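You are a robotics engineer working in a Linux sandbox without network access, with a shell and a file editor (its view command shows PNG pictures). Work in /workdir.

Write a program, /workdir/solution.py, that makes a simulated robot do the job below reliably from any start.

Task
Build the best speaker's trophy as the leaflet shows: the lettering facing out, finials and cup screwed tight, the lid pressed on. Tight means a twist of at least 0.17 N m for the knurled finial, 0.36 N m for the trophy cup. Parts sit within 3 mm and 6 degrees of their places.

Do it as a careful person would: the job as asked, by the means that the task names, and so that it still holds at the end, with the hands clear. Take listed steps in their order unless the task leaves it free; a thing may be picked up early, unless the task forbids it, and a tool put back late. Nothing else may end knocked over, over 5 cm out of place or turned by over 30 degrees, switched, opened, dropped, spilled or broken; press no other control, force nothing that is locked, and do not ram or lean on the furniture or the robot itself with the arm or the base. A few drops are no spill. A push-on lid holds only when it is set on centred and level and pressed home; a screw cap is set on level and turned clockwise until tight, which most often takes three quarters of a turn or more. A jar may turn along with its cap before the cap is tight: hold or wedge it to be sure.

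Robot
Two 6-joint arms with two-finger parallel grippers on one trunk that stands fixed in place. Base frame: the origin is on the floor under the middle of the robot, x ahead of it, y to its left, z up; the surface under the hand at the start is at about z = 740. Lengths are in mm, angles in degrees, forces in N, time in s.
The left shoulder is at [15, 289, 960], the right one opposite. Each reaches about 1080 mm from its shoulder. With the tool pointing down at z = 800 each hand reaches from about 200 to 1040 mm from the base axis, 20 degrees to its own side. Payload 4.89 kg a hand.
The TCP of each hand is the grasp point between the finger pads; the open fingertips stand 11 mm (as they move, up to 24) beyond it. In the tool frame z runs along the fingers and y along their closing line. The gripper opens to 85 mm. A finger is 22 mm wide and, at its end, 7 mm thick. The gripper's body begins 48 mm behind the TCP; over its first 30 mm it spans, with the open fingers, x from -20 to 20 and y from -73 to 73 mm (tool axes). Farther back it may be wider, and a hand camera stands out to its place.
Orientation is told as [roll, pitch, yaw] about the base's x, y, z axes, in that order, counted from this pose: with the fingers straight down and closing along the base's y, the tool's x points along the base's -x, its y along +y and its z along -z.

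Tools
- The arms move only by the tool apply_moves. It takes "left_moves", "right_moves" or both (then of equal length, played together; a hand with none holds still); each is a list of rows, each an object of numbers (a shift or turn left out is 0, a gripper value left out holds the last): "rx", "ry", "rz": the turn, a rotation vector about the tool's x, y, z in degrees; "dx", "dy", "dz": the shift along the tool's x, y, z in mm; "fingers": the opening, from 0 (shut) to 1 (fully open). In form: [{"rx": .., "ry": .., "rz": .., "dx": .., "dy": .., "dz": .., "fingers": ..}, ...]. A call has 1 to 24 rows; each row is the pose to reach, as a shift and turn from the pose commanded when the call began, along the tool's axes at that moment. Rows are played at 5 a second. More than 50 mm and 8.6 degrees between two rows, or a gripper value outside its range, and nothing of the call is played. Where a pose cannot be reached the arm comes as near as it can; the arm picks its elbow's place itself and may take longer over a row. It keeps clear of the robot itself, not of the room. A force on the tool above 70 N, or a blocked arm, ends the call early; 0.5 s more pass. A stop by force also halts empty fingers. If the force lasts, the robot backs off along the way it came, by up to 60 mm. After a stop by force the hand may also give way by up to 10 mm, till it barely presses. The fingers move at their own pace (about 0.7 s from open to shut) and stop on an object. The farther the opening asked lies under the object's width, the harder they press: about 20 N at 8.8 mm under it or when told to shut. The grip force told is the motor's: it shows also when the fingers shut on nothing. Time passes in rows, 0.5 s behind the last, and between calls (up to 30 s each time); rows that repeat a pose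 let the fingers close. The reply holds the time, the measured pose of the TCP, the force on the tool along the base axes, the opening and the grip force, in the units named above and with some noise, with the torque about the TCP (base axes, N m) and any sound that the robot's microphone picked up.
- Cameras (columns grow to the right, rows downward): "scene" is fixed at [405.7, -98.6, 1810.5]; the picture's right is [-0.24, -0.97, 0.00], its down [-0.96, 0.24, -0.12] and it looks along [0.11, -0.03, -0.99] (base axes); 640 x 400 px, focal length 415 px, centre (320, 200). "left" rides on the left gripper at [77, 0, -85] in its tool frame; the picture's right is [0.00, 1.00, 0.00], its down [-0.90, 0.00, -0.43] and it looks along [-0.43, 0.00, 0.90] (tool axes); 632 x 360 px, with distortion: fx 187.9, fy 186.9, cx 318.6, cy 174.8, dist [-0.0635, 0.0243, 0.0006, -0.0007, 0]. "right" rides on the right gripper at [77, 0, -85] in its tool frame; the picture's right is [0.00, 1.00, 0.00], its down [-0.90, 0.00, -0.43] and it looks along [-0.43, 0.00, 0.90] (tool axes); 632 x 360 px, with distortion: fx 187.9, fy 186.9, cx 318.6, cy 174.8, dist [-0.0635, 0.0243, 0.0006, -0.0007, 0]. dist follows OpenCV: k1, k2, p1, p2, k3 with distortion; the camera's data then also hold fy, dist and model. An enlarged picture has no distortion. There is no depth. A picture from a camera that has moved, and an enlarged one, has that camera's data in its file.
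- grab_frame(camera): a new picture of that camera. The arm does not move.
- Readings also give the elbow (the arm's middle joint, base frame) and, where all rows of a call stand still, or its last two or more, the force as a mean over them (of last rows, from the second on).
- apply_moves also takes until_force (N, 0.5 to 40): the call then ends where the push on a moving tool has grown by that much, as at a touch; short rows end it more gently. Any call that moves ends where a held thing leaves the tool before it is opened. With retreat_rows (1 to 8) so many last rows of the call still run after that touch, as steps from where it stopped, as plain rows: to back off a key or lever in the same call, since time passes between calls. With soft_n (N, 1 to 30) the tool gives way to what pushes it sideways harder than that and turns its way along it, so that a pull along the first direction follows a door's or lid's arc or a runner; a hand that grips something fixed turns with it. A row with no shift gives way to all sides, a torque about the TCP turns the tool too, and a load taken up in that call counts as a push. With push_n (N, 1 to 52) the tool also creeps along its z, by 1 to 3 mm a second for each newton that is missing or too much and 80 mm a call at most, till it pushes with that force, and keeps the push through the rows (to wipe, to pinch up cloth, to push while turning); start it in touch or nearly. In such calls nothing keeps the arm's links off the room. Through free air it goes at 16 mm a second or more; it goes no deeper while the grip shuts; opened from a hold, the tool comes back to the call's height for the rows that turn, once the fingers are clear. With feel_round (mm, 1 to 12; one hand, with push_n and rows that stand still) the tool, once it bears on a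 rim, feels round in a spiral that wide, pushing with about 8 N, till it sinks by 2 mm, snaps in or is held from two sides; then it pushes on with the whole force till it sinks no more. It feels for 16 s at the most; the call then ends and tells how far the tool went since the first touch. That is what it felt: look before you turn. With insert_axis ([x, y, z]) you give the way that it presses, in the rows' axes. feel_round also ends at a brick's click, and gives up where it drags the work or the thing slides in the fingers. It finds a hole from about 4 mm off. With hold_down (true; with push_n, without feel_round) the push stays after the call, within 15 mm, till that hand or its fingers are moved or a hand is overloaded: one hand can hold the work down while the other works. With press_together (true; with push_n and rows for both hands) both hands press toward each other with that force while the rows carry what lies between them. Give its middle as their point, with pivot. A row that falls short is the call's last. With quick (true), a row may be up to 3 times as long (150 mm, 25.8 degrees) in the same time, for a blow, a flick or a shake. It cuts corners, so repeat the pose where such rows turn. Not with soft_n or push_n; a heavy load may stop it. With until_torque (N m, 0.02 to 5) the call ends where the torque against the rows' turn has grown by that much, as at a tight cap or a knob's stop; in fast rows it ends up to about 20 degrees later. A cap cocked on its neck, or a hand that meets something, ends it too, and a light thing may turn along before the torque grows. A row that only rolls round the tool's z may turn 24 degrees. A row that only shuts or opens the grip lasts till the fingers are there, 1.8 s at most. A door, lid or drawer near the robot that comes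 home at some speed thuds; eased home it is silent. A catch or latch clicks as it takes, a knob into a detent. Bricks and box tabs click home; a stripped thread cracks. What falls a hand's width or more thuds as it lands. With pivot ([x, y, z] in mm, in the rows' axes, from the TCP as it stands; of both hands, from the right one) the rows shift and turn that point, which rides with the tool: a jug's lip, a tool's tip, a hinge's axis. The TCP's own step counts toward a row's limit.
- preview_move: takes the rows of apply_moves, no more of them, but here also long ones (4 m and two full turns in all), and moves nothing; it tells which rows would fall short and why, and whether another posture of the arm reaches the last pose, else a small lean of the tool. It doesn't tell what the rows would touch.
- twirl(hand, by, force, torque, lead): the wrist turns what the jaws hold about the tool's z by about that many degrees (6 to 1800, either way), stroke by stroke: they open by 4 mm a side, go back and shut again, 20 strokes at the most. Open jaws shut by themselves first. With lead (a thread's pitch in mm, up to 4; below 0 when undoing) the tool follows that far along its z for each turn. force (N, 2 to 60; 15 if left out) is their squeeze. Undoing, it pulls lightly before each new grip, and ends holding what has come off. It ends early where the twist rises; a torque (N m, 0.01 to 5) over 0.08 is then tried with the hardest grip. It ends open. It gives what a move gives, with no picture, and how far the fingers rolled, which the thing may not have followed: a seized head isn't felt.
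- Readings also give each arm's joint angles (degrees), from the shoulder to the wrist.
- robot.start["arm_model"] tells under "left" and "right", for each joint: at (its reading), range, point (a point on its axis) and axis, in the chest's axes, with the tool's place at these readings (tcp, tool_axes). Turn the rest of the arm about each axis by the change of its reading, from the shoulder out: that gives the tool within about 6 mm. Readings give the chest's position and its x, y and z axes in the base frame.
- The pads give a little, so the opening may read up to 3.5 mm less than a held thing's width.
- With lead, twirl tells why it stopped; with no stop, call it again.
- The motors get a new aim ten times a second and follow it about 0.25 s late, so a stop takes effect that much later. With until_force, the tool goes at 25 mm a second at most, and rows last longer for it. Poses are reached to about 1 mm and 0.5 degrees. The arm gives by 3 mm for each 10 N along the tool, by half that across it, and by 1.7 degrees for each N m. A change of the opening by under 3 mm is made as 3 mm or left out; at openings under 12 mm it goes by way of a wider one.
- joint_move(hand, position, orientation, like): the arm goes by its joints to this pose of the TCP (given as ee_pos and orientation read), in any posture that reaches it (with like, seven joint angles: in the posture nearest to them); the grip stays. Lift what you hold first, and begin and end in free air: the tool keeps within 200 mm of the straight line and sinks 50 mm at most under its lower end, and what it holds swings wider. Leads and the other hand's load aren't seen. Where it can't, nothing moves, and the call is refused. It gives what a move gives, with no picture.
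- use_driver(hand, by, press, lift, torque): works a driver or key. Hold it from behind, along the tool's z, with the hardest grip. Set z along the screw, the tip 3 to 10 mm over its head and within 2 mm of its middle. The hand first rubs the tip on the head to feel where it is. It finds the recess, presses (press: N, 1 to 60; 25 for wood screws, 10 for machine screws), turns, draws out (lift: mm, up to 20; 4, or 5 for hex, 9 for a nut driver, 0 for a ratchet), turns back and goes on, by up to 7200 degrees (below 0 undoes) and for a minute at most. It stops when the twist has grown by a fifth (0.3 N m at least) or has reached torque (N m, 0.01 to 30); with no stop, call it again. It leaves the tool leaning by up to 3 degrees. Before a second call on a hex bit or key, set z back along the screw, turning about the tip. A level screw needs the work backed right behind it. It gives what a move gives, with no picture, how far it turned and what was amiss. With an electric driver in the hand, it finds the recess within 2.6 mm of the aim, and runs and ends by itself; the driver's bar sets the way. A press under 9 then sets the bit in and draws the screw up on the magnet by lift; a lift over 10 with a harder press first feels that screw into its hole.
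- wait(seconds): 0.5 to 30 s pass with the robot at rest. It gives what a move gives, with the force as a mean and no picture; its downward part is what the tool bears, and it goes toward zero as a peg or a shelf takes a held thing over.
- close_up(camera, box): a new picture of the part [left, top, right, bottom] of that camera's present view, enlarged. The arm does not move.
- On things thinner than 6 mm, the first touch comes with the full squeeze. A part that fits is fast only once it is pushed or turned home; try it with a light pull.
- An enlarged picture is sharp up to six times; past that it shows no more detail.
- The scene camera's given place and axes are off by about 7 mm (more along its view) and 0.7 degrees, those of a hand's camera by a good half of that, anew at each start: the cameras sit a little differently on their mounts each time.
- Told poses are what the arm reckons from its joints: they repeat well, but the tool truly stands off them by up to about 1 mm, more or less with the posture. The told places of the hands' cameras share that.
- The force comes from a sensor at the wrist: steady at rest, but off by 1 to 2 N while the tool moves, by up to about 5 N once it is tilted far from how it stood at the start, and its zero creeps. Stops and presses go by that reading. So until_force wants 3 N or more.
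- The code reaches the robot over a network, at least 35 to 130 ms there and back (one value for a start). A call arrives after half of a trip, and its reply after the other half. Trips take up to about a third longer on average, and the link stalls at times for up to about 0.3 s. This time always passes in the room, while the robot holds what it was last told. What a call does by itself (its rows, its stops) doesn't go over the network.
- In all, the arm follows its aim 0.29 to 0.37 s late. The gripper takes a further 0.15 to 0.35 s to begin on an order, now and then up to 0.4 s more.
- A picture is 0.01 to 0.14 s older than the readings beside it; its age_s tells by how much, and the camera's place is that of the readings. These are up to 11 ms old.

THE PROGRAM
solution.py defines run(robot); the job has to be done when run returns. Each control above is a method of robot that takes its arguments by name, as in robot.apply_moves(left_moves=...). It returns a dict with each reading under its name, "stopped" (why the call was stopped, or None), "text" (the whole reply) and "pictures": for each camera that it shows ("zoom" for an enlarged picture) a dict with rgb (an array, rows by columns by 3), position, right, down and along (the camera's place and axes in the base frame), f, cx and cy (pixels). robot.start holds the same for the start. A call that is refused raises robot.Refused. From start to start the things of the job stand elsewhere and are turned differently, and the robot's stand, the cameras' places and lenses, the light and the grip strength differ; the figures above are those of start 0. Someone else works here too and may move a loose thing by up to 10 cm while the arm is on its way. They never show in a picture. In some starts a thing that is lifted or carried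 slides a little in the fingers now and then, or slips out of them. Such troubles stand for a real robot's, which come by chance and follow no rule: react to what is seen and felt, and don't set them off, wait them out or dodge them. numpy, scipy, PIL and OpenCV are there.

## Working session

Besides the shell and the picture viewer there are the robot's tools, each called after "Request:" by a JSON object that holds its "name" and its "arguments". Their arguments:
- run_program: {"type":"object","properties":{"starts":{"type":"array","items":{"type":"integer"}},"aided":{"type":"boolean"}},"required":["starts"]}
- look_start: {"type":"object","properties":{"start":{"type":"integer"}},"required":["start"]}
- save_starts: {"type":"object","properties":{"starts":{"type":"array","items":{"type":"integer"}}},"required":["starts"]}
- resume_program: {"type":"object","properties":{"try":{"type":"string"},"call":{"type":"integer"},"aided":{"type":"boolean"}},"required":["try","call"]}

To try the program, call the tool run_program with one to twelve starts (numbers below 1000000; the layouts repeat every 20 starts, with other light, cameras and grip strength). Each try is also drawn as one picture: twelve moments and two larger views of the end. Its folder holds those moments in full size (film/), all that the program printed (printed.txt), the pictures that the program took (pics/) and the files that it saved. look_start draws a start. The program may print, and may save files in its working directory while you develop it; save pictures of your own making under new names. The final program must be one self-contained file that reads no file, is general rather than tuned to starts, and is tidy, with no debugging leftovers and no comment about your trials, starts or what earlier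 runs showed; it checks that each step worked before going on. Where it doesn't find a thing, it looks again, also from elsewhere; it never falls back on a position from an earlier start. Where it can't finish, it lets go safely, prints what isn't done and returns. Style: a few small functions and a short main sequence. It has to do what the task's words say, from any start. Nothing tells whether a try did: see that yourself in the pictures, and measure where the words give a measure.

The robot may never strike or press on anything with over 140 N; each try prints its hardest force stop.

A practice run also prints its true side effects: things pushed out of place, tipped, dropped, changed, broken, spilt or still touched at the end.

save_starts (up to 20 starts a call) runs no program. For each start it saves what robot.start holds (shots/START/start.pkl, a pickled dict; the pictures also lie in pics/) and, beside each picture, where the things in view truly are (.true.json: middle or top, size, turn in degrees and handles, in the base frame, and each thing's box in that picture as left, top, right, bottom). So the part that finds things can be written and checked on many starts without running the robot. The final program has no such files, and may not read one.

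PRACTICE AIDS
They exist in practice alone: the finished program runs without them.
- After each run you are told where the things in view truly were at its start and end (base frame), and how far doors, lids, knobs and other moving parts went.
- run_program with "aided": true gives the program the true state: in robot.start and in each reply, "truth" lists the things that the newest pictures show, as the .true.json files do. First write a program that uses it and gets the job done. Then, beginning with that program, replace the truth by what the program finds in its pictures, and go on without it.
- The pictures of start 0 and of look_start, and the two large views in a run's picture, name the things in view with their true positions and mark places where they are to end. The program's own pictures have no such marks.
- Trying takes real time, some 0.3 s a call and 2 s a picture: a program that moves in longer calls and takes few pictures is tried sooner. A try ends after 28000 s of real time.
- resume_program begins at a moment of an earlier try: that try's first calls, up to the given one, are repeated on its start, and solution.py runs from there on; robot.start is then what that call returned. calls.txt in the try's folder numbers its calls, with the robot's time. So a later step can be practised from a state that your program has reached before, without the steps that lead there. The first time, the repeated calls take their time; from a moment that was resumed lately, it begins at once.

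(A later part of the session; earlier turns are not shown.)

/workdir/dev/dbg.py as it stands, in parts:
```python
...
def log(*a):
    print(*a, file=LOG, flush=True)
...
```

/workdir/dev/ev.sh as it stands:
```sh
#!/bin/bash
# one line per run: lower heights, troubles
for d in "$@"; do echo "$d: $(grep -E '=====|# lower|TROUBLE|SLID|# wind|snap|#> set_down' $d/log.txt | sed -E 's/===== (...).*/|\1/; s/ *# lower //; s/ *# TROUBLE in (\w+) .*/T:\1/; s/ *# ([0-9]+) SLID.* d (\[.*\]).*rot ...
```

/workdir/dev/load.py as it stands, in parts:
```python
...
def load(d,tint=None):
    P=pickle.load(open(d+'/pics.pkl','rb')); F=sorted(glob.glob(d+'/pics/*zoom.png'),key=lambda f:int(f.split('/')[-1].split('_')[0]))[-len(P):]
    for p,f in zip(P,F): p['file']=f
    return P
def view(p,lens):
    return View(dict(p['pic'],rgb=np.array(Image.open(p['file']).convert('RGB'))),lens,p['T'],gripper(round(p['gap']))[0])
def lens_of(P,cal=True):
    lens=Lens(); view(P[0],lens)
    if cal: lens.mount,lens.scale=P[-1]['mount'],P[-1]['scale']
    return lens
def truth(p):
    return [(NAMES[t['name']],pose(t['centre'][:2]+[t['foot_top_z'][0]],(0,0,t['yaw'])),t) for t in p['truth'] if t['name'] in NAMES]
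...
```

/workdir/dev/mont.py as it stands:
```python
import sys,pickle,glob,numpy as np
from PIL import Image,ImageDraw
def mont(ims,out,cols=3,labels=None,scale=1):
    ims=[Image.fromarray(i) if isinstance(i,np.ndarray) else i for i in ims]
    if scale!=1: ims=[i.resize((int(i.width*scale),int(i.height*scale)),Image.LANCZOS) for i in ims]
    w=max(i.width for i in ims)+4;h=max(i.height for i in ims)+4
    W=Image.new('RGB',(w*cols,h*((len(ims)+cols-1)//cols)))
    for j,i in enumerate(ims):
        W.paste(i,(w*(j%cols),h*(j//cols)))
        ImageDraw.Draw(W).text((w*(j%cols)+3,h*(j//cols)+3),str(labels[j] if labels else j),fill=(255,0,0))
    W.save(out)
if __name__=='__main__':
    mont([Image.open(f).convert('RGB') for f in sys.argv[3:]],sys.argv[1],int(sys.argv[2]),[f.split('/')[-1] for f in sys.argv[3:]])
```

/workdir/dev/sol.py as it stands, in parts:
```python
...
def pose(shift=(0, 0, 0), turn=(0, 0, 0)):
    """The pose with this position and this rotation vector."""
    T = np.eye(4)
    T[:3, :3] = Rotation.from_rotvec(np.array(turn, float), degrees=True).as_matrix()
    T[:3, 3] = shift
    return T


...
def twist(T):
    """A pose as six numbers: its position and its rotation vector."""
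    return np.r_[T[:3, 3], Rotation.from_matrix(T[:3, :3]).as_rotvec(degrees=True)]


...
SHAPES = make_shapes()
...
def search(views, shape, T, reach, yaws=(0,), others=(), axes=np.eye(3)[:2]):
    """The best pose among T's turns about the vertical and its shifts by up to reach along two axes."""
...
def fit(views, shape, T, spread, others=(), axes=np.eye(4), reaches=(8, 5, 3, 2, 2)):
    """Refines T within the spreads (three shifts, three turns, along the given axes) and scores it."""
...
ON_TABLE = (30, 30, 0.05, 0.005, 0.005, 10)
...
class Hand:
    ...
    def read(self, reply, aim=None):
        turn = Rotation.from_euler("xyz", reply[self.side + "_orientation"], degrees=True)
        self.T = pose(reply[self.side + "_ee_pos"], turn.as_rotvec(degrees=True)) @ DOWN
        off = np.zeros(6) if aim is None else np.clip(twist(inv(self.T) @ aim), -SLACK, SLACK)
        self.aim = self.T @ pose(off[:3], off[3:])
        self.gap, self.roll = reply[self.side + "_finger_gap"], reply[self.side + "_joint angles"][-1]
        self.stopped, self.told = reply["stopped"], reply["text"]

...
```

```bash
cd /workdir; ls runs | tr '\n' ' '; ls runs/018_start8* | head -30; for d in runs/019*; do echo $d; grep -B3 -A1 -E '# (wind|probe)' $d/log.txt | grep -vE '^--' | cut -c1-170 | head -90; break; done
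```

```text
002_start6 003_start6 004_start6 005_start6 006_start20 006_start21 006_start22 006_start23 006_start24 006_start25 006_start26 006_start27 006_start28 006_start29 006_start30 006_start31 007_start20 008_start20 009_start20 009_start21 009_start22 009_start23 009_start24 009_start25 010_start20 011_start20 012_start32 012_start33 012_start34 012_start35 012_start36 012_start37 012_start38 012_start39 012_start40 012_start41 012_start42 012_start43 013_start44 013_start45 013_start46 013_start47 013_start48 013_start49 013_start52 013_start56 013_start60 013_start64 013_start68 013_start72 014_start50 014_start51 014_start53 014_start54 014_start55 014_start57 014_start58 014_start59 014_start61 014_start62 014_start63 014_start65 015_start66 015_start73 015_start80 016_start80 017_start65 017_start73 017_start80 018_start81 018_start82 018_start83 018_start84 018_start87 018_start88 018_start89 018_start90 018_start94 018_start97 018_start98 018_start99 019_start99 020_start91 020_start92 020_start95 020_start96 021_start95 runs/018_start81:
calls.txt
film
film.png
log.txt
n013_sight_plate.jpg
n014_sight_plate.jpg
n015_take_plate.jpg
n016_sight_base.jpg
n017_still_plate.jpg
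n019_check_plate.jpg
n019_sight_base.jpg
n020_sight_bubble.jpg
n021_sight_bubble.jpg
n022_take_bubble.jpg
n023_sight_trophy.jpg
n024_still_bubble.jpg
n026_check_bubble.jpg
n026_sight_trophy.jpg
n027_sight_foot.jpg
n028_take_foot.jpg
n029_sight_trophy.jpg
n030_still_foot.jpg
n032_check_foot.jpg
n032_sight_trophy.jpg
n033_sight_foot.jpg
n034_take_foot.jpg
n035_sight_trophy.jpg
n036_still_foot.jpg
n038_check_foot.jpg
runs/019_start99
t657.5 turn 461.2 -21.6 887.9 -139.8 0.1 0.1 g24.8/38 F -0.5 1.7 2.6 Q -0.11 0.08 0.00 j171 
t661.9 turn 461.1 -22.0 886.8 200.2 0.1 0.2 g36.7/0 F 0.0 1.2 -0.1 Q -0.13 0.02 0.01 j-169 
t666.5 turn 463.4 -21.9 886.4 -53.3 0.2 0.2 g24.5/38 F 4.1 1.1 3.3 Q -0.25 -0.07 0.00 j84 
  # wind 2124
t671.7 turn 462.0 -22.0 886.1 -96.4 -0.1 0.2 g24.1/38 F 0.4 1.6 0.2 Q -0.16 -0.03 -0.25 j128 !! stopped in row 17 the torque grew by the amount asked
  # wind 43
  # screw 
t675.1 turn 461.9 -22.0 886.1 -65.9 -0.1 0.3 g36.4/0 F 0.2 0.7 -0.7 Q -0.06 0.04 0.01 j97 
t677.0 open_ 462.3 -21.7 886.2 -65.9 -0.1 0.3 g24.1/38 F 1.3 2.0 1.7 Q -0.23 0.32 -0.01 j97 
t678.1 screw 462.2 -21.7 886.2 -66.9 -0.1 0.3 g24.1/38 F 0.5 1.2 -0.5 Q -0.11 -0.01 0.27 j98 
  # probe 0.4
t679.3 screw 462.2 -21.7 886.2 -68.3 -0.1 0.3 g24.1/37 F 0.0 1.3 0.2 Q -0.22 0.02 0.31 j99 
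  # probe 1.8
t680.5 screw 462.2 -21.7 886.2 -69.9 -0.1 0.2 g24.1/38 F 0.6 0.7 0.8 Q -0.06 0.15 0.32 j101 
  # probe 3.4
t681.6 screw 462.2 -21.6 886.2 -71.1 -0.0 0.2 g24.5/38 F 0.5 0.9 0.2 Q -0.08 0.09 0.33 j102 
  # probe 4.6
t682.7 screw 462.2 -21.6 886.2 -72.5 -0.0 0.2 g24.5/37 F 0.5 0.9 0.4 Q -0.11 0.12 0.31 j104 
  # probe 6.1
t683.9 screw 462.2 -21.7 886.2 -74.0 -0.1 0.2 g24.5/38 F 1.7 3.3 0.4 Q -0.10 0.04 0.36 j105 
  # probe 7.5
t685.0 screw 462.2 -21.7 886.2 -75.5 -0.1 0.2 g24.5/37 F 0.3 0.9 0.3 Q -0.13 0.06 0.42 j107 
  # probe 9.1
t686.2 screw 462.2 -21.7 886.2 -76.9 -0.0 0.2 g24.5/38 F 0.5 0.8 0.0 Q -0.06 -0.01 0.40 j108 
  # probe 10.5
t687.3 screw 462.1 -21.6 886.2 -78.4 -0.0 0.2 g24.5/38 F -0.5 0.6 1.0 Q -0.12 0.05 0.46 j110 
  # probe 12.0
t688.5 screw 462.1 -21.5 886.2 -80.1 -0.0 0.1 g24.5/38 F 0.4 0.6 0.0 Q -0.07 0.12 0.49 j111 
  # probe 13.7
t689.6 screw 462.1 -21.8 886.2 -81.5 -0.1 0.2 g24.5/38 F 1.7 3.4 -0.3 Q -0.10 0.15 0.39 j112 
  # probe 15.0
t690.8 screw 462.1 -21.8 886.2 -83.0 -0.1 0.2 g24.8/38 F 0.6 1.0 0.1 Q -0.09 0.09 0.43 j114 
  # probe 16.6
t691.9 screw 462.1 -21.8 886.2 -84.5 -0.1 0.1 g24.8/38 F 1.4 1.1 0.4 Q -0.09 0.11 0.37 j116 
  # probe 18.0
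t693.1 screw 462.1 -21.7 886.2 -86.2 -0.1 0.1 g24.8/38 F 0.2 0.5 0.2 Q -0.07 0.07 0.39 j117 
  # probe 19.7
t694.6 open_ 462.1 -21.7 886.2 -86.7 -0.1 0.1 g35.7/0 F 0.1 0.9 -0.1 Q -0.09 0.02 0.01 j118 
t827.5 turn 436.1 -68.7 930.9 -143.0 -0.0 0.0 g52.4/38 F 0.3 1.0 3.0 Q -0.07 0.17 0.07 j171 
t830.9 turn 436.1 -68.5 931.6 36.9 0.1 0.2 g85.3/0 F 0.7 1.5 -0.9 Q -0.17 0.09 -0.01 j-9 
t834.1 turn 436.3 -68.1 931.4 -73.7 0.1 0.2 g52.7/38 F -0.1 1.3 2.3 Q -0.13 0.01 0.05 j102 
  # wind 1045
t838.4 turn 436.4 -68.2 931.3 -114.8 0.1 0.1 g52.7/38 F 0.7 1.1 0.2 Q -0.02 0.08 -0.31 j143 !! stopped in row 17 the torque grew by the amount asked
  # wind 41
  # screw 
t842.5 turn 436.4 -68.2 931.2 -84.2 0.1 0.2 g85.3/0 F 0.2 0.5 -0.5 Q -0.03 0.03 -0.02 j112 
t844.9 open_ 436.3 -68.2 931.4 -84.2 0.1 0.1 g52.0/38 F 0.4 0.9 -0.4 Q -0.07 0.05 0.00 j112 
t846.1 screw 436.3 -68.2 931.4 -84.6 0.1 0.1 g52.0/37 F 0.2 -0.1 0.4 Q -0.07 0.08 0.60 j113 
  # probe -0.2
t847.2 screw 436.3 -68.2 931.4 -85.9 0.1 0.1 g52.0/37 F 0.9 0.4 0.5 Q -0.19 0.28 0.56 j114 
  # probe 1.1
t848.4 screw 436.3 -68.2 931.4 -87.3 0.1 0.1 g52.0/37 F 1.9 1.2 0.4 Q -0.15 0.08 0.71 j115 
  # probe 2.5
t849.5 screw 436.3 -68.2 931.4 -88.6 0.1 0.1 g52.0/37 F 0.3 0.1 1.9 Q -0.23 0.32 0.63 j117 
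  # probe 3.8
t850.7 screw 436.3 -68.2 931.4 -90.2 0.1 0.1 g52.0/38 F 0.8 0.2 1.0 Q -0.20 0.24 0.79 j118 
  # probe 5.4
t851.8 screw 436.3 -68.2 931.4 -91.5 0.1 0.1 g52.0/38 F 1.4 0.5 0.5 Q -0.16 0.14 0.91 j120 
  # probe 6.7
t853.0 screw 436.3 -68.2 931.4 -93.0 0.1 0.1 g52.0/38 F 1.8 0.7 0.1 Q -0.07 0.03 0.96 j121 
  # probe 8.3
t854.1 screw 436.3 -68.2 931.4 -94.3 0.2 0.1 g52.0/38 F -0.9 0.7 1.6 Q -0.26 0.02 0.95 j122 
  # probe 9.6
t855.3 screw 436.2 -68.1 931.4 -95.7 0.2 0.1 g52.0/37 F -0.6 0.6 0.7 Q -0.26 -0.05 1.01 j124 
  # probe 11.0
t856.4 screw 436.2 -68.1 931.4 -97.2 0.2 0.1 g52.0/38 F 0.9 1.3 0.8 Q -0.04 0.26 0.82 j125 
  # probe 12.5
t857.6 screw 436.1 -67.9 931.4 -98.8 0.2 0.1 g52.0/38 F -0.8 0.7 3.3 Q -0.05 0.27 0.79 j127 
  # probe 14.1
t858.7 screw 436.0 -67.9 931.4 -100.2 0.2 0.1 g52.0/37 F 0.4 1.5 0.3 Q -0.09 0.00 0.99 j128 
  # probe 15.5
t859.9 screw 436.0 -67.8 931.4 -101.7 0.2 0.0 g52.0/38 F -0.2 -0.3 0.7 Q -0.20 -0.25 1.09 j130 
  # probe 17.0
t861.0 screw 435.9 -67.7 931.3 -103.1 0.2 0.0 g52.0/38 F 0.0 0.6 0.4 Q -0.11 -0.10 1.09 j131 
  # probe 18.4
t862.5 open_ 436.9 -68.3 931.5 -105.1 0.2 0.0 g85.3/0 F 0.3 1.3 -0.6 Q -0.15 0.04 -0.01 j133 
```

```bash
cd /workdir; bash dev/ev.sh runs/020* | cut -c1-900; for d in runs/020*; do echo == $d; grep -E 'TROUBLE' $d/log.txt | cut -c1-120 | uniq -c | head -30; done; python - <<'E'
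import pickle
s=pickle.load(open('/workdir/shots/0/start.pkl','rb')) if __import__('os').path.exists('/workdir/shots/0/start.pkl') else None
if s:
    print([ (j['range']) for j in s['arm_model']['right']['joints']] if 'joints' in s['arm_model']['right'] else s['arm_model']['right'])
E
```

```text
runs/020_start91: |pla DOWN 0.2 -0.2 |bub DOWN 0.1 -0.2 |foo 0.1 |foo -0.2 |col -0.6 |col DOWN SLID101[ 0. 0. -2.6]r1.8 0.3 0.1 |she -0.1 |fin 0.2 w2125 w180 w-2395 T:screw DOWN SLID136[ 1.3 -0. 3. ]r0.2 -1.1 T:take 0.0 w2124 w101 |fin T:take T:take T:take T:take T:take T:take T:take 
runs/020_start92: |pla DOWN 0.2 0.1 |bub DOWN -0.0 -0.3 |foo 0.2 |foo -0.1 |col T:take T:take T:take T:take T:take T:take 
runs/020_start95: |pla DOWN -0.1 T:take 0.1 |bub DOWN 0.1 9.8 -0.2 |foo -0.6 |foo -0.0 |col DOWN -0.0 0.1 |col T:put T:take T:take T:take T:take T:take 
runs/020_start96: |pla DOWN 0.1 0.2 |bub DOWN -0.0 -0.1 |foo 0.1 |foo -0.2 |col T:take T:take -0.2 |col T:take T:take T:take T:take T:take T:take T:take 
== runs/020_start91
      1   # TROUBLE in screw the thread did not run tight
      8   # TROUBLE in take the hand met something on its way down to the finial
== runs/020_start92
      6   # TROUBLE in take the hand met something on its way down to the column
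== runs/020_start95
      1   # TROUBLE in take the plate is not where it was
      1   # TROUBLE in put the arm did not get through: stopped in row 6 (right hand): the held thing left the tool; the command
      5   # TROUBLE in take the arm did not get through: None
== runs/020_start96
      1   # TROUBLE in take the hand met something on its way down to the column
      1   # TROUBLE in take the column is not where it was
      2   # TROUBLE in take the hand met something on its way down to the column
      1   # TROUBLE in take the column is not where it was
      2   # TROUBLE in take the hand met something on its way down to the column
      1   # TROUBLE in take the column is not where it was
      1   # TROUBLE in take the hand met something on its way down to the column
{'at': [-10.56, -0.26, 0.0, 101.6, 101.45, 90.14, -10.51], 'range': [[-170.0, 170.0], [-95.0, 112.0], [0.0, 0.0], [2.0, 164.0], [-66.0, 273.0], [-170.0, 170.0], [-175.0, 175.0]], 'point': [[60.0, -420.0, 0.0], [85.3, -284.3, 0.0], [85.3, -284.3, 0.0], [59.4, -412.8, 425.0], [437.2, -483.2, 347.9], [460.5, -358.3, 347.9], [559.0, -376.9, 248.0]], 'axis': [[0.0, 0.0, 1.0], [0.1832, 0.9831, 0.0], [0.0, 0.0, 0.0], [0.1832, 0.9831, 0.0], [-0.1832, -0.9831, 0.0], [-0.9831, 0.1832, -0.0018], [0.0013, -0.0028, -1.0]], 'slides': [False, False, False, False, False, False, False], 'tcp': [559.1, -377.3, 106.0], 'tool_axes': [[-1.0, 0.0008, -0.0013], [0.0008, 1.0, -0.0028], [0.0013, -0.0028, -1.0]]}
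```

```bash
cd /workdir; for d in runs/020_start91 runs/020_start92 runs/020_start96; do echo == $d; grep -B14 'TROUBLE in take' $d/log.txt | grep -E 'survey|roomiest|take|stopped|sight' | cut -c1-210 | tail -14; done; grep -B12 'the plate is not where' runs/020_start95/log.txt | cut -c1-160; grep -n -B6 -A3 'wind 180' runs/020_start91/log.txt | cut -c1-160; cat dev/t15.py
```

```text
== runs/020_start91
  # survey base(593,-142) riser(483,-290) finial(490,-349)! lid(393,-236) cup(572,-301) leaflet(838,-135)
  # roomiest room -inf None
  # roomiest room -8.9 [ 503. -346.  767.    9.  -45.    0.]
  #> take ('finial', array([ 489.6, -348.5,  752.4]))
  # 209 sight finial 1.00 d [-0.1 -0.1 -0. ] yaw -1.3 rot 1.3
t1665.4 take 503.6 -346.2 772.4 8.5 -44.6 0.0 g47.6/0 F 1.6 0.4 -0.6 Q -0.16 0.31 -0.01 j-8 !! stopped in row 18 TOUCH
  # TROUBLE in take the hand met something on its way down to the finial
  # survey base(593,-142) riser(483,-290) lid(392,-236) finial(489,-349)! cup(572,-301) holder(691,-94) leaflet(838,-135)
  # roomiest room -inf None
  # roomiest room -9.0 [ 503. -347.  767.    9.  -45.   -0.]
  #> take ('finial', array([ 489.5, -348.7,  752.4]))
  # 218 sight finial 1.00 d [ 0.3  0.2 -0. ] yaw -0.6 rot 0.6
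t1732.6 take 503.4 -347.0 771.5 8.4 -44.7 0.1 g47.6/0 F 2.1 0.4 -1.1 Q -0.15 0.39 -0.01 j-8 !! stopped in row 18 TOUCH
  # TROUBLE in take the hand met something on its way down to the finial
== runs/020_start92
  # survey base(527,-87) column(618,7)! finial(446,-302) finial(584,-380) shelf(646,190) column(567,172) lid(690,-248) riser(560,-233) holder(649,-92) cup(394,-219) leaflet(850,-214)
  # roomiest room -inf None
  # roomiest room -12.6 [602.   5. 767.   7.  45.  -0.]
  #> take ('column', array([618.3,   7. , 755.6]))
  # 121 sight column 0.87 d [-0.3  0.4  0. ] yaw -0.1 rot 0.1
t823.4 take 602.2 5.4 821.0 7.7 44.7 -0.3 g51.8/0 F 0.0 -0.6 0.1 Q 0.05 0.06 0.03 j19 !! stopped in row 2 TOUCH
  # TROUBLE in take the hand met something on its way down to the column
  # survey base(527,-87) finial(445,-302) column(618,7)! finial(584,-380) shelf(646,190) column(567,172) lid(690,-248) riser(560,-233) holder(649,-92) cup(394,-219) leaflet(850,-214)
  # roomiest room -inf None
  # roomiest room -13.0 [602.   5. 767. 187. -45.   0.]
  #> take ('column', array([618.4,   6.8, 755.6]))
  # 132 sight column 1.00 d [-0.8  0.1  0. ] yaw 0.1 rot 0.1
t901.8 take 602.6 5.2 820.4 187.1 -44.6 0.2 g51.8/0 F 1.9 0.2 1.6 Q -0.04 0.26 0.02 j-161 !! stopped in row 3 TOUCH
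  # TROUBLE in take the hand met something on its way down to the column
== runs/020_start96
  # TROUBLE in take the hand met something on its way down to the column
  # survey base(604,-89) finial(621,-289) riser(568,-345) finial(362,-129) column(692,126)! lid(578,-222) cup(418,-44) holder(687,-63) leaflet(844,-161)
  # roomiest room -inf None
  # roomiest room 3.8 [680. 114. 766.  45.  45.  -0.]
  #> take ('column', array([692. , 126.1, 754.5]))
  # 150 sight column 0.46 d [4.7 9.3 0. ] yaw 0.3 rot 0.3
  # TROUBLE in take the column is not where it was
  # survey base(604,-89) finial(622,-289) riser(569,-345) finial(363,-129) column(692,127)! lid(578,-222) holder(687,-62) cup(418,-44) leaflet(844,-161)
  # roomiest room -inf None
  # roomiest room 3.8 [680. 115. 766.  45.  45.  -0.]
  #> take ('column', array([692.2, 126.6, 754.5]))
  # 159 sight column 0.58 d [6.5 4.  0. ] yaw -3.6 rot 3.6
t1101.1 take 687.1 119.6 773.7 40.7 45.2 0.5 g52.4/0 F -0.7 -1.0 -0.3 Q 0.14 -0.12 0.01 j-8 !! hardest press of base, trunk or arm so far: 31 N | stopped in row 13 TOUCH
  # TROUBLE in take the hand met something on its way down to the column
t133.9 trave 433.3 50.1 1171.5 -0.1 -20.1 -0.0 g17.8/0 F 0.2 -0.8 -0.1 Q 0.13 0.01 -0.03 j32 
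t136.1 trave 409.8 -99.8 1159.2 -0.1 -34.9 0.1 g17.8/0 F 1.1 -1.0 0.0 Q 0.13 0.09 -0.04 j17 
  # scores fin0.94* ris0.93* foo0.93* col0.88* fin0.88* she0.85* lid0.83* foo0.81* cup0.80* bas0.68* col0.67* hol0.62* foo0.34
  # survey base(568,-91) plate(320,-50) finial(688,-221) riser(366,-348) foot(466,2) column(520,-245) finial(440,-318) shelf(696,117) lid(623,-426) foot(403,-14
  # recover 
t170.0 trave 271.2 35.6 936.6 -59.9 14.8 0.0 g17.8/0 F 0.2 -0.3 0.5 Q 0.03 0.02 0.00 j117 
  # 23 sight plate 0.60 d [-0.3  1.6 -0. ] yaw 0.6 rot 0.0
  # print_contrast 0.54
  # roomiest room 15.0 [320. -48. 779.  31.  -0.  -0.]
  #> take ('plate', array([319.7, -48.4, 757.1]))
t175.7 trave 320.0 -48.7 823.6 30.6 -0.2 0.1 g25.9/0 F -0.7 -0.4 0.3 Q 0.06 -0.09 0.00 j7 
  # 24 sight plate 0.41 d [0.2 0.3 0. ] yaw 3.5 rot 0.0
  # TROUBLE in take the plate is not where it was
441-  # wind 2125
442-t948.1 turn 606.4 -86.9 883.4 -136.7 0.2 0.0 g24.4/21 F 1.2 -0.1 2.6 Q 0.00 0.18 0.03 j156 
443-t950.7 turn 606.4 -87.0 882.9 -151.4 0.4 0.0 g24.8/22 F 0.7 0.4 2.4 Q -0.08 0.11 0.17 j171 
444-t955.4 turn 606.3 -86.9 884.2 188.7 0.4 0.2 g36.0/0 F 0.8 0.1 -0.8 Q -0.02 0.12 0.01 j-169 
445-t963.1 turn 606.4 -86.6 881.8 124.1 -0.0 0.3 g24.4/22 F -0.1 0.4 1.9 Q 0.08 -0.09 0.11 j-105 
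446-t967.5 turn 606.5 -86.6 881.7 88.8 -0.1 0.1 g24.8/22 F 2.5 1.7 1.1 Q 0.05 -0.03 0.12 j-70 
447:  # wind 180
448-t969.7 turn 607.0 -86.7 882.2 189.9 0.3 0.1 g24.4/22 F 2.6 2.7 3.7 Q 0.01 -0.01 -0.01 j-171 
449-t974.7 turn 606.8 -87.2 881.4 -150.0 0.5 0.1 g35.6/0 F 0.5 0.1 -0.7 Q -0.03 0.08 0.00 j169 
450-t980.3 turn 606.8 -86.8 882.8 190.1 0.1 0.2 g24.4/22 F -0.5 0.7 1.7 Q -0.03 0.03 0.00 j-171 
from load import *
d=sys.argv[1]; first=int(sys.argv[2]); P=load(d); lens=lens_of(P)
V=[view(p,lens) for p in P[first:first+6]]; tr=list({(t['name'],tuple(t['centre'])):t for p in P[first:first+6] for t in p['truth']}.values())
for t in tr:
    n=NAMES.get(t['name'])
    if n in sys.argv[3:] and t['foot_top_z'][0]<742:
        T=pose(t['centre'][:2]+[740],(0,0,t['yaw'])); S=SHAPES[n]
        T,s=fit(V,S,T,ON_TABLE,reaches=(5,3,2))
        print(n,t['centre'],T[:2,3].round(1),'%.2f'%s,'%.2f'%overlap(V,S,T,()),' '.join('%.2f/%.2f'%(agreement([v],S,T,np.zeros((1,3)),2)[0],overlap([v],S,T,())) for v in V))
        print('    ',[('%.2f'%s,k.T[:2,3].round()) for s,k in sightings(V,n,S,pose((0,0,740))) if norm(k.T[:2,3]-T[:2,3])<30])
```

```bash
cd /workdir; grep -B7 -A3 -E 'wind 101' runs/020_start91/log.txt | cut -c1-170; for d in runs/017* runs/018* runs/020_start91; do echo "$d $(grep -B1 -E '# wind' $d/log.txt | grep -vE '^--' | sed -E 's/.* (g[0-9.]+\/[0-9]+) .* Q [^ ]+ [^ ]+ ([^ ]+) j.*/\1 q\2/; s/ *# wind /w/' | tr '\n' ' ')"; done
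```

```text
t1288.8 turn 607.9 -85.4 886.8 188.1 -0.8 0.1 g36.0/0 F 1.6 0.5 -0.8 Q -0.10 0.21 -0.01 j-169 
t1293.8 turn 606.1 -85.0 885.6 -72.2 0.1 0.4 g24.1/22 F -5.4 1.3 2.8 Q -0.10 0.28 0.02 j92 
  # wind 2124
t1301.0 turn 607.7 -85.6 885.1 -136.8 -0.7 0.4 g24.8/22 F 0.5 0.2 4.2 Q -0.09 0.20 0.19 j156 
t1302.7 turn 608.0 -85.9 884.2 -152.1 -0.7 0.3 g24.8/22 F 1.4 0.3 2.2 Q -0.10 0.20 0.06 j172 
t1307.5 turn 608.0 -85.9 884.5 187.8 -1.0 0.0 g36.0/0 F 0.7 0.0 -1.1 Q -0.03 0.09 0.00 j-168 
t1311.7 turn 608.4 -86.7 883.7 166.7 -0.8 -0.1 g24.4/22 F 1.0 0.7 -0.3 Q -0.22 0.26 -0.02 j-147 !! stopped in row 11 the torque grew by the amount asked
  # wind 101
  # screw 
t1313.3 open_ 608.4 -86.8 883.7 167.4 -0.8 -0.1 g39.6/0 F 1.0 0.8 0.0 Q -0.14 0.16 -0.01 j-148 
t1315.1 let_g 608.4 -86.8 933.6 167.4 -0.8 -0.1 g39.6/0 F 1.1 0.3 -1.5 Q -0.06 0.16 -0.01 j-148 
runs/017_start65 g24.8/30 q-0.07 w2147 g23.9/31 q-0.19 w2154 g52.5/31 q-0.38 w1081 
runs/017_start73 g24.8/32 q-0.03 w1660 g23.9/32 q-0.04 w470 g24.4/31 q-0.13 w2181 g51.7/31 q-0.81 w1084 
runs/017_start80 g23.9/33 q-0.10 w2157 g23.9/33 q-0.10 w2149 g52.5/32 q-0.38 w1080 
runs/018_start81 g23.9/20 q-0.13 w2157 g24.4/20 q-0.07 w2171 g51.9/19 q-0.11 w1079 
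runs/018_start82 g24.5/38 q-0.11 w2150 g24.5/37 q-0.19 w2151 g51.5/35 q-0.92 w1085 
runs/018_start83 g23.9/27 q-0.20 w2153 g23.9/28 q-0.06 w2161 g23.9/28 q-0.18 w1 g52.1/26 q-0.06 w1082 
runs/018_start84 g24.8/28 q-0.08 w2145 g24.4/28 q-0.15 w2156 g52.4/27 q-0.22 w1074 
runs/018_start87 g24.8/31 q0.03 w705 g24.0/31 q-0.02 w1435 g24.0/31 q-0.13 w2155 g52.4/30 q-0.19 w1076 
runs/018_start88 g24.4/39 q-0.11 w2154 g24.8/39 q-0.07 w2147 g52.4/39 q-0.19 w1077 
runs/018_start89 g24.5/44 q-0.09 w2155 g24.1/45 q-0.06 w2150 g52.5/45 q-0.31 w1080 
runs/018_start90 g25.0/28 q-0.03 w1781 g25.0/27 q-0.12 w345 g25.0/28 q-0.05 w2149 g25.0/27 q-0.11 w1 g51.5/27 q-0.52 w1085 
runs/018_start94 g24.8/27 q-0.02 w884 g23.9/26 q-0.01 w1274 g23.9/27 q-0.01 w33 g23.9/27 q-0.05 w2117 g52.4/27 q-0.20 w1074 
runs/018_start97 g24.4/40 q-0.01 w990 g24.0/40 q-0.06 w1150 g24.8/39 q0.01 w602 g24.8/40 q-0.08 w1548 g51.6/38 q-0.82 w1084 
runs/018_start98 g24.8/34 q-0.06 w2155 g24.0/34 q-0.07 w2166 g52.5/34 q-0.16 w1074 
runs/018_start99 g24.8/38 q-0.04 w2139 g24.5/37 q-0.07 w2150 g51.7/37 q-0.98 w1087 
runs/020_start91 g24.4/22 q0.06 w2125 g24.8/22 q0.12 w180 g24.1/22 q-0.02 w-2395 g24.1/22 q0.02 w2124 g24.4/22 q-0.02 w101 
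```

View /workdir/runs/020_start96/n150_sight_column.jpg

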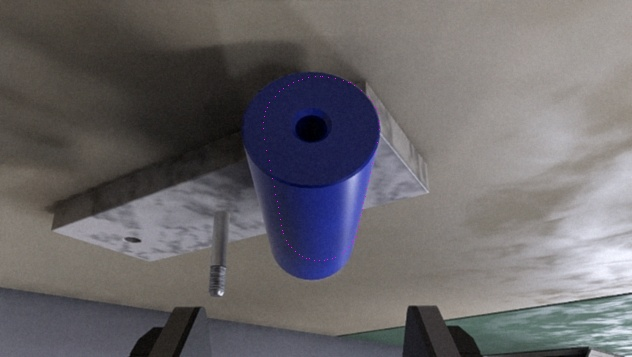

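View /workdir/runs/020_start95/n024_sight_plate.jpg

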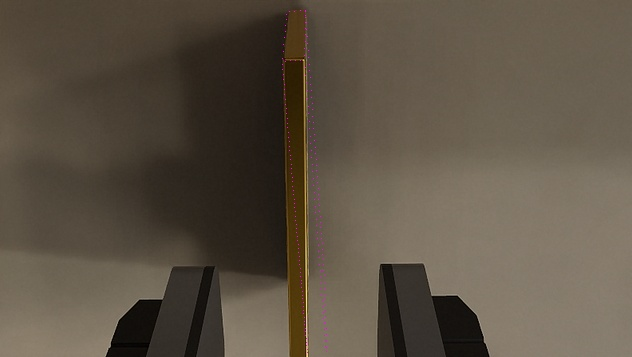

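```bash
cd /workdir/dev; cat load.py dry.py; cat tfind.py
```

```text
import pickle,glob,sys,time
from sol import *
from mont import mont
from PIL import Image
np.set_printoptions(precision=2,suppress=True,linewidth=220)
NAMES = {'trophy base':'base','plate holder':'holder','column foot':'foot','trophy column':'column','marble shelf':'shelf','short riser':'riser','knurled finial':'finial','trophy cup':'cup','trophy lid':'lid','engraved plate':'plate','speech bubble':'bubble'}
def load(d,tint=None):
    P=pickle.load(open(d+'/pics.pkl','rb')); F=sorted(glob.glob(d+'/pics/*zoom.png'),key=lambda f:int(f.split('/')[-1].split('_')[0]))[-len(P):]
    for p,f in zip(P,F): p['file']=f
    return P
def view(p,lens):
    return View(dict(p['pic'],rgb=np.array(Image.open(p['file']).convert('RGB'))),lens,p['T'],gripper(round(p['gap']))[0])
def lens_of(P,cal=True):
    lens=Lens(); view(P[0],lens)
    if cal: lens.mount,lens.scale=P[-1]['mount'],P[-1]['scale']
    return lens
def truth(p):
    return [(NAMES[t['name']],pose(t['centre'][:2]+[t['foot_top_z'][0]],(0,0,t['yaw'])),t) for t in p['truth'] if t['name'] in NAMES]
def draw(v,items,scale=1):
    im=np.clip(v.rgb,0,255).astype(np.uint8)
    im=cv2.resize(im,None,fx=scale,fy=scale,interpolation=cv2.INTER_CUBIC)
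    for shape,T,*o in items:
        for u,w in v.outline(shape,T,o[0] if o else (),4)[2]:
            im[int((w+.5)*scale),int((u+.5)*scale)]=(255,0,255)
    return im
import json,sol
from load import *
class Fake:
    class Refused(Exception): pass
    def __init__(s):
        s.T={'right':aimed((559,-377,1066),0),'left':aimed((550,110,1053),0)}; s.gap=85; s.yaw=0; s.t=0; s.width=0; s.turned=0; s.low=0; s.start=s.reply(); s.maxroll=0; s.stretch=0; s.leaf=99
    def reply(s,stopped=None,text=''):
        r=dict(stopped=stopped,text=text)
        for k,T in s.T.items():
            j1=posture(T)[0]
            r.update({k+'_ee_pos':T[:3,3],k+'_orientation':Rotation.from_matrix((T@DOWN)[:3,:3]).as_euler('xyz',degrees=True),k+'_finger_gap':s.gap,k+'_joint angles':[j1,0,j1-s.yaw] if k=='right' else [0,0,0]})
        return r
    def apply_moves(s,**k):
        side='right' if 'right_moves' in k else 'left'; T0=last=s.T[side]; assert len(k[side+'_moves'])<=24
        for r in k[side+'_moves']:
            T=T0@pose([r[a] for a in('dx','dy','dz')],[r[a] for a in('rx','ry','rz')]); d=twist(inv(last)@T)
            assert norm(d[:3])<50 and (norm(d[3:])<8.6 or norm(d[:5])<0.05 and abs(d[5])<=24),d
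            if side=='right':
                dy=wrapped(heading(T)-heading(last)); s.yaw+=dy
                s.stretch=max(s.stretch,norm(posture(T)[1][0]-SHOULDER))
                if b.leaflet and T[0,3]>600:
                    pl=SHAPES['leaflet'].planes[0]; pts=moved(inv(b.leaflet[0].T)@T,gripper(50)[1].points)
                    s.leaf=min(s.leaf,(pts@pl[:,:3].T+pl[:,3]).max(1).min())
                if 'fingers' in r: s.gap=max(r['fingers']*85,s.width)
                if 'until_torque' in k:
                    s.turned-=dy
                    if s.turned>s.need: s.T[side]=T; s.turned=0; return s.reply('torque grew')
            last=s.T[side]=T; s.t+=.2; s.maxroll=max(s.maxroll,abs(s.reply()['right_joint angles'][-1]))
        s.t+=.8
        return s.reply(text='heard: snap')
    def twirl(s,**k): return s.reply(text='rose to the torque')
def layout(n):
    th={}; lf=[]
    for c in ('scene','left','right'):
        for t in json.load(open(f'../shots/{n}/pics/000_{c}.true.json'))['things']:
            if t['name'] in NAMES: th[t['name'],tuple(t['centre'])]=Thing(NAMES[t['name']],pose(t['centre'][:2]+[t['foot_top_z'][0]],(0,0,t['yaw'])))
            elif t['name']=='leaflet': lf=[Thing('leaflet',pose(t['centre'][:2]+[740],(0,0,t['yaw']))@pose((0,-89,0)))]
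    return list(th.values()),lf
Bench.sight=lambda *a,**k:True; Bench.has_slid=lambda *a:False; Hand.look=lambda *a:None
def rf(s,th): s.look_from(th,wrapped(heading(th.T)+90,180))
Bench.read_face=rf
sol.fit=lambda v,shape,T,*a,**k:(T,1)
ro=Bench.roomiest
def r(s,*a):
    o=ro(s,*a); global row; who=sys._getframe(1).f_code.co_name
    row+={'best_grip':' ','best_place':'/','pick':'~','set_down':'_'}[who]+('%s'%a[3].name[:3] if who=='best_grip' else '')+'%.0f'%o[1]
    if who=='pick' and o[0] is not None: row+='(%.0f)'%bearing(a[3].T@o[0])[4]
    return o
Bench.roomiest=r
if __name__=='__main__':
  for n in map(int,sys.argv[1:]):
    R=Fake(); b=Bench(Hand(R,'right')); b.things,b.leaflet=layout(n); b.trophy=[t for t in b.things if t.name=='base'][0]; row=''; t0=time.time()
    for name,pos in LEAFLET:
        if not any(t.name==name for t in b.things): row+=' MISSING '+name; continue
        R.width=PARTS[name].width; R.need=2149 if name=='finial' else 1079
        mount(b,name,pos)
    print(n,row.replace('15','*'),'t%.0f j%.0f d%.0f leaf%.0f cpu%.0f'%(R.t,R.maxroll,R.stretch,R.leaf,time.time()-t0),flush=True)
from load import *
wanted='base holder foot foot column column shelf riser finial finial cup lid'.split()
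for d in sys.argv[1:]:
    P=load(d); lens=Lens()
    try: lens.__dict__=pickle.load(open(d+'/lens2.pkl','rb'))
    except FileNotFoundError: lens=lens_of(P)
    n=5 if '012' in d else 6
    V=[view(p,lens) for p in P[7:7+n]]; tr=list({(t['name'],tuple(t['centre'])):t for p in P[7:7+n] for t in p['truth']}.values()); t0=time.time()
    F=[f for n in sorted(set(wanted)) for f in sightings(V,n,SHAPES[n],pose((0,0,740)))]
    tk=best_apart(F,wanted); row=''
    for t in sorted(tr,key=lambda t:t['name']):
        n=NAMES.get(t['name'])
        if n not in wanted: continue
        c=[(norm(k.T[:2,3]-t['centre'][:2]),wrapped(heading(k.T)-t['yaw'],PERIOD.get(n,1)),[f[0] for f in F if f[1] is k][0]) for k in tk if k.name==n]
        c=min(c) if c else None
        rival=max([f[0] for f in F if f[1].name!=n and norm(f[1].T[:2,3]-t['centre'][:2])<30]+[0])
        row+=f' {n[:3]}:'+(f'{c[2]*100:.0f}/{rival*100:.0f}' if c and c[0]<12 and abs(c[1])<6 else f'BAD{np.array(c)}')
    far=max([(f[0],f[1].name) for f in F if all(norm(f[1].T[:2,3]-t['centre'][:2])>30 for t in tr if t['name'] in NAMES)]+[(0,'')])
    print(d[-2:],row,'far %.2f %s'%far,round(time.time()-t0),flush=True)
```

```bash
cd /workdir/dev; export OMP_NUM_THREADS=1; nproc; cat > t16.py <<'E'
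from load import *
import re
rng=np.random.default_rng(0); out={}
for d in sorted(glob.glob('../runs/017*')+glob.glob('../runs/018*')+glob.glob('../runs/020*')):
    P=load(d); lens=lens_of(P); L=open(d+'/log.txt').read()
    for n,name in re.findall(r"#> take \('(?:plate|bubble)'.*\n(?:t.*\n)+  # (\d+) sight (\w+)",L):
        p=P[int(n)]; v=view(p,lens); tr=truth(p)
        c=[T for k,T,t in tr if k==name]
        if not c: continue
        T0=c[0]; others=[(SHAPES[k],T) for k,T,t in tr if k!=name]
        Tr,s=fit([v],SHAPES[name],T0,ON_TABLE,others)
        for k in range(6):
            T1=T0@pose((rng.uniform(-2,2),rng.uniform(-2.5,2.5),0),(0,0,rng.uniform(-1.5,1.5)))
            for reach in (0,3,5):
                T=search([v],SHAPES[name],T1,reach,others=others) if reach else T1
                T,s=fit([v],SHAPES[name],T,ON_TABLE,others)
                e=twist(inv(T0)@T); out.setdefault((name,reach),[]).append([*e[[0,1,5]],s])
for k,a in out.items():
    a=np.array(a); print(k,len(a),'rms',np.sqrt((a[:,:3]**2).mean(0)),'max',abs(a[:,:3]).max(0),'bad',((abs(a[:,0])>2)|(abs(a[:,1])>1.5)|(abs(a[:,2])>2)).sum(),'low',(a[:,3]<0.5).sum(),'min %.2f'%a[:,3].min())
E
python t16.py
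```

```text
1
('plate', 0) 144 rms [4.   1.28 1.28] max [41.69  3.93  4.91] bad 33 low 25 min 0.14
('plate', 3) 144 rms [0.63 0.44 0.37] max [1.08 1.16 0.66] bad 0 low 0 min 0.88
('plate', 5) 144 rms [0.95 0.44 0.37] max [6.09 1.16 0.66] bad 2 low 0 min 0.81
('bubble', 0) 138 rms [1.5  0.75 0.78] max [12.28  3.17  2.24] bad 21 low 9 min 0.04
('bubble', 3) 138 rms [0.6  0.59 0.68] max [1.63 1.43 2.25] bad 6 low 0 min 0.74
('bubble', 5) 138 rms [0.59 0.59 0.67] max [1.55 1.43 2.24] bad 6 low 0 min 0.84
```

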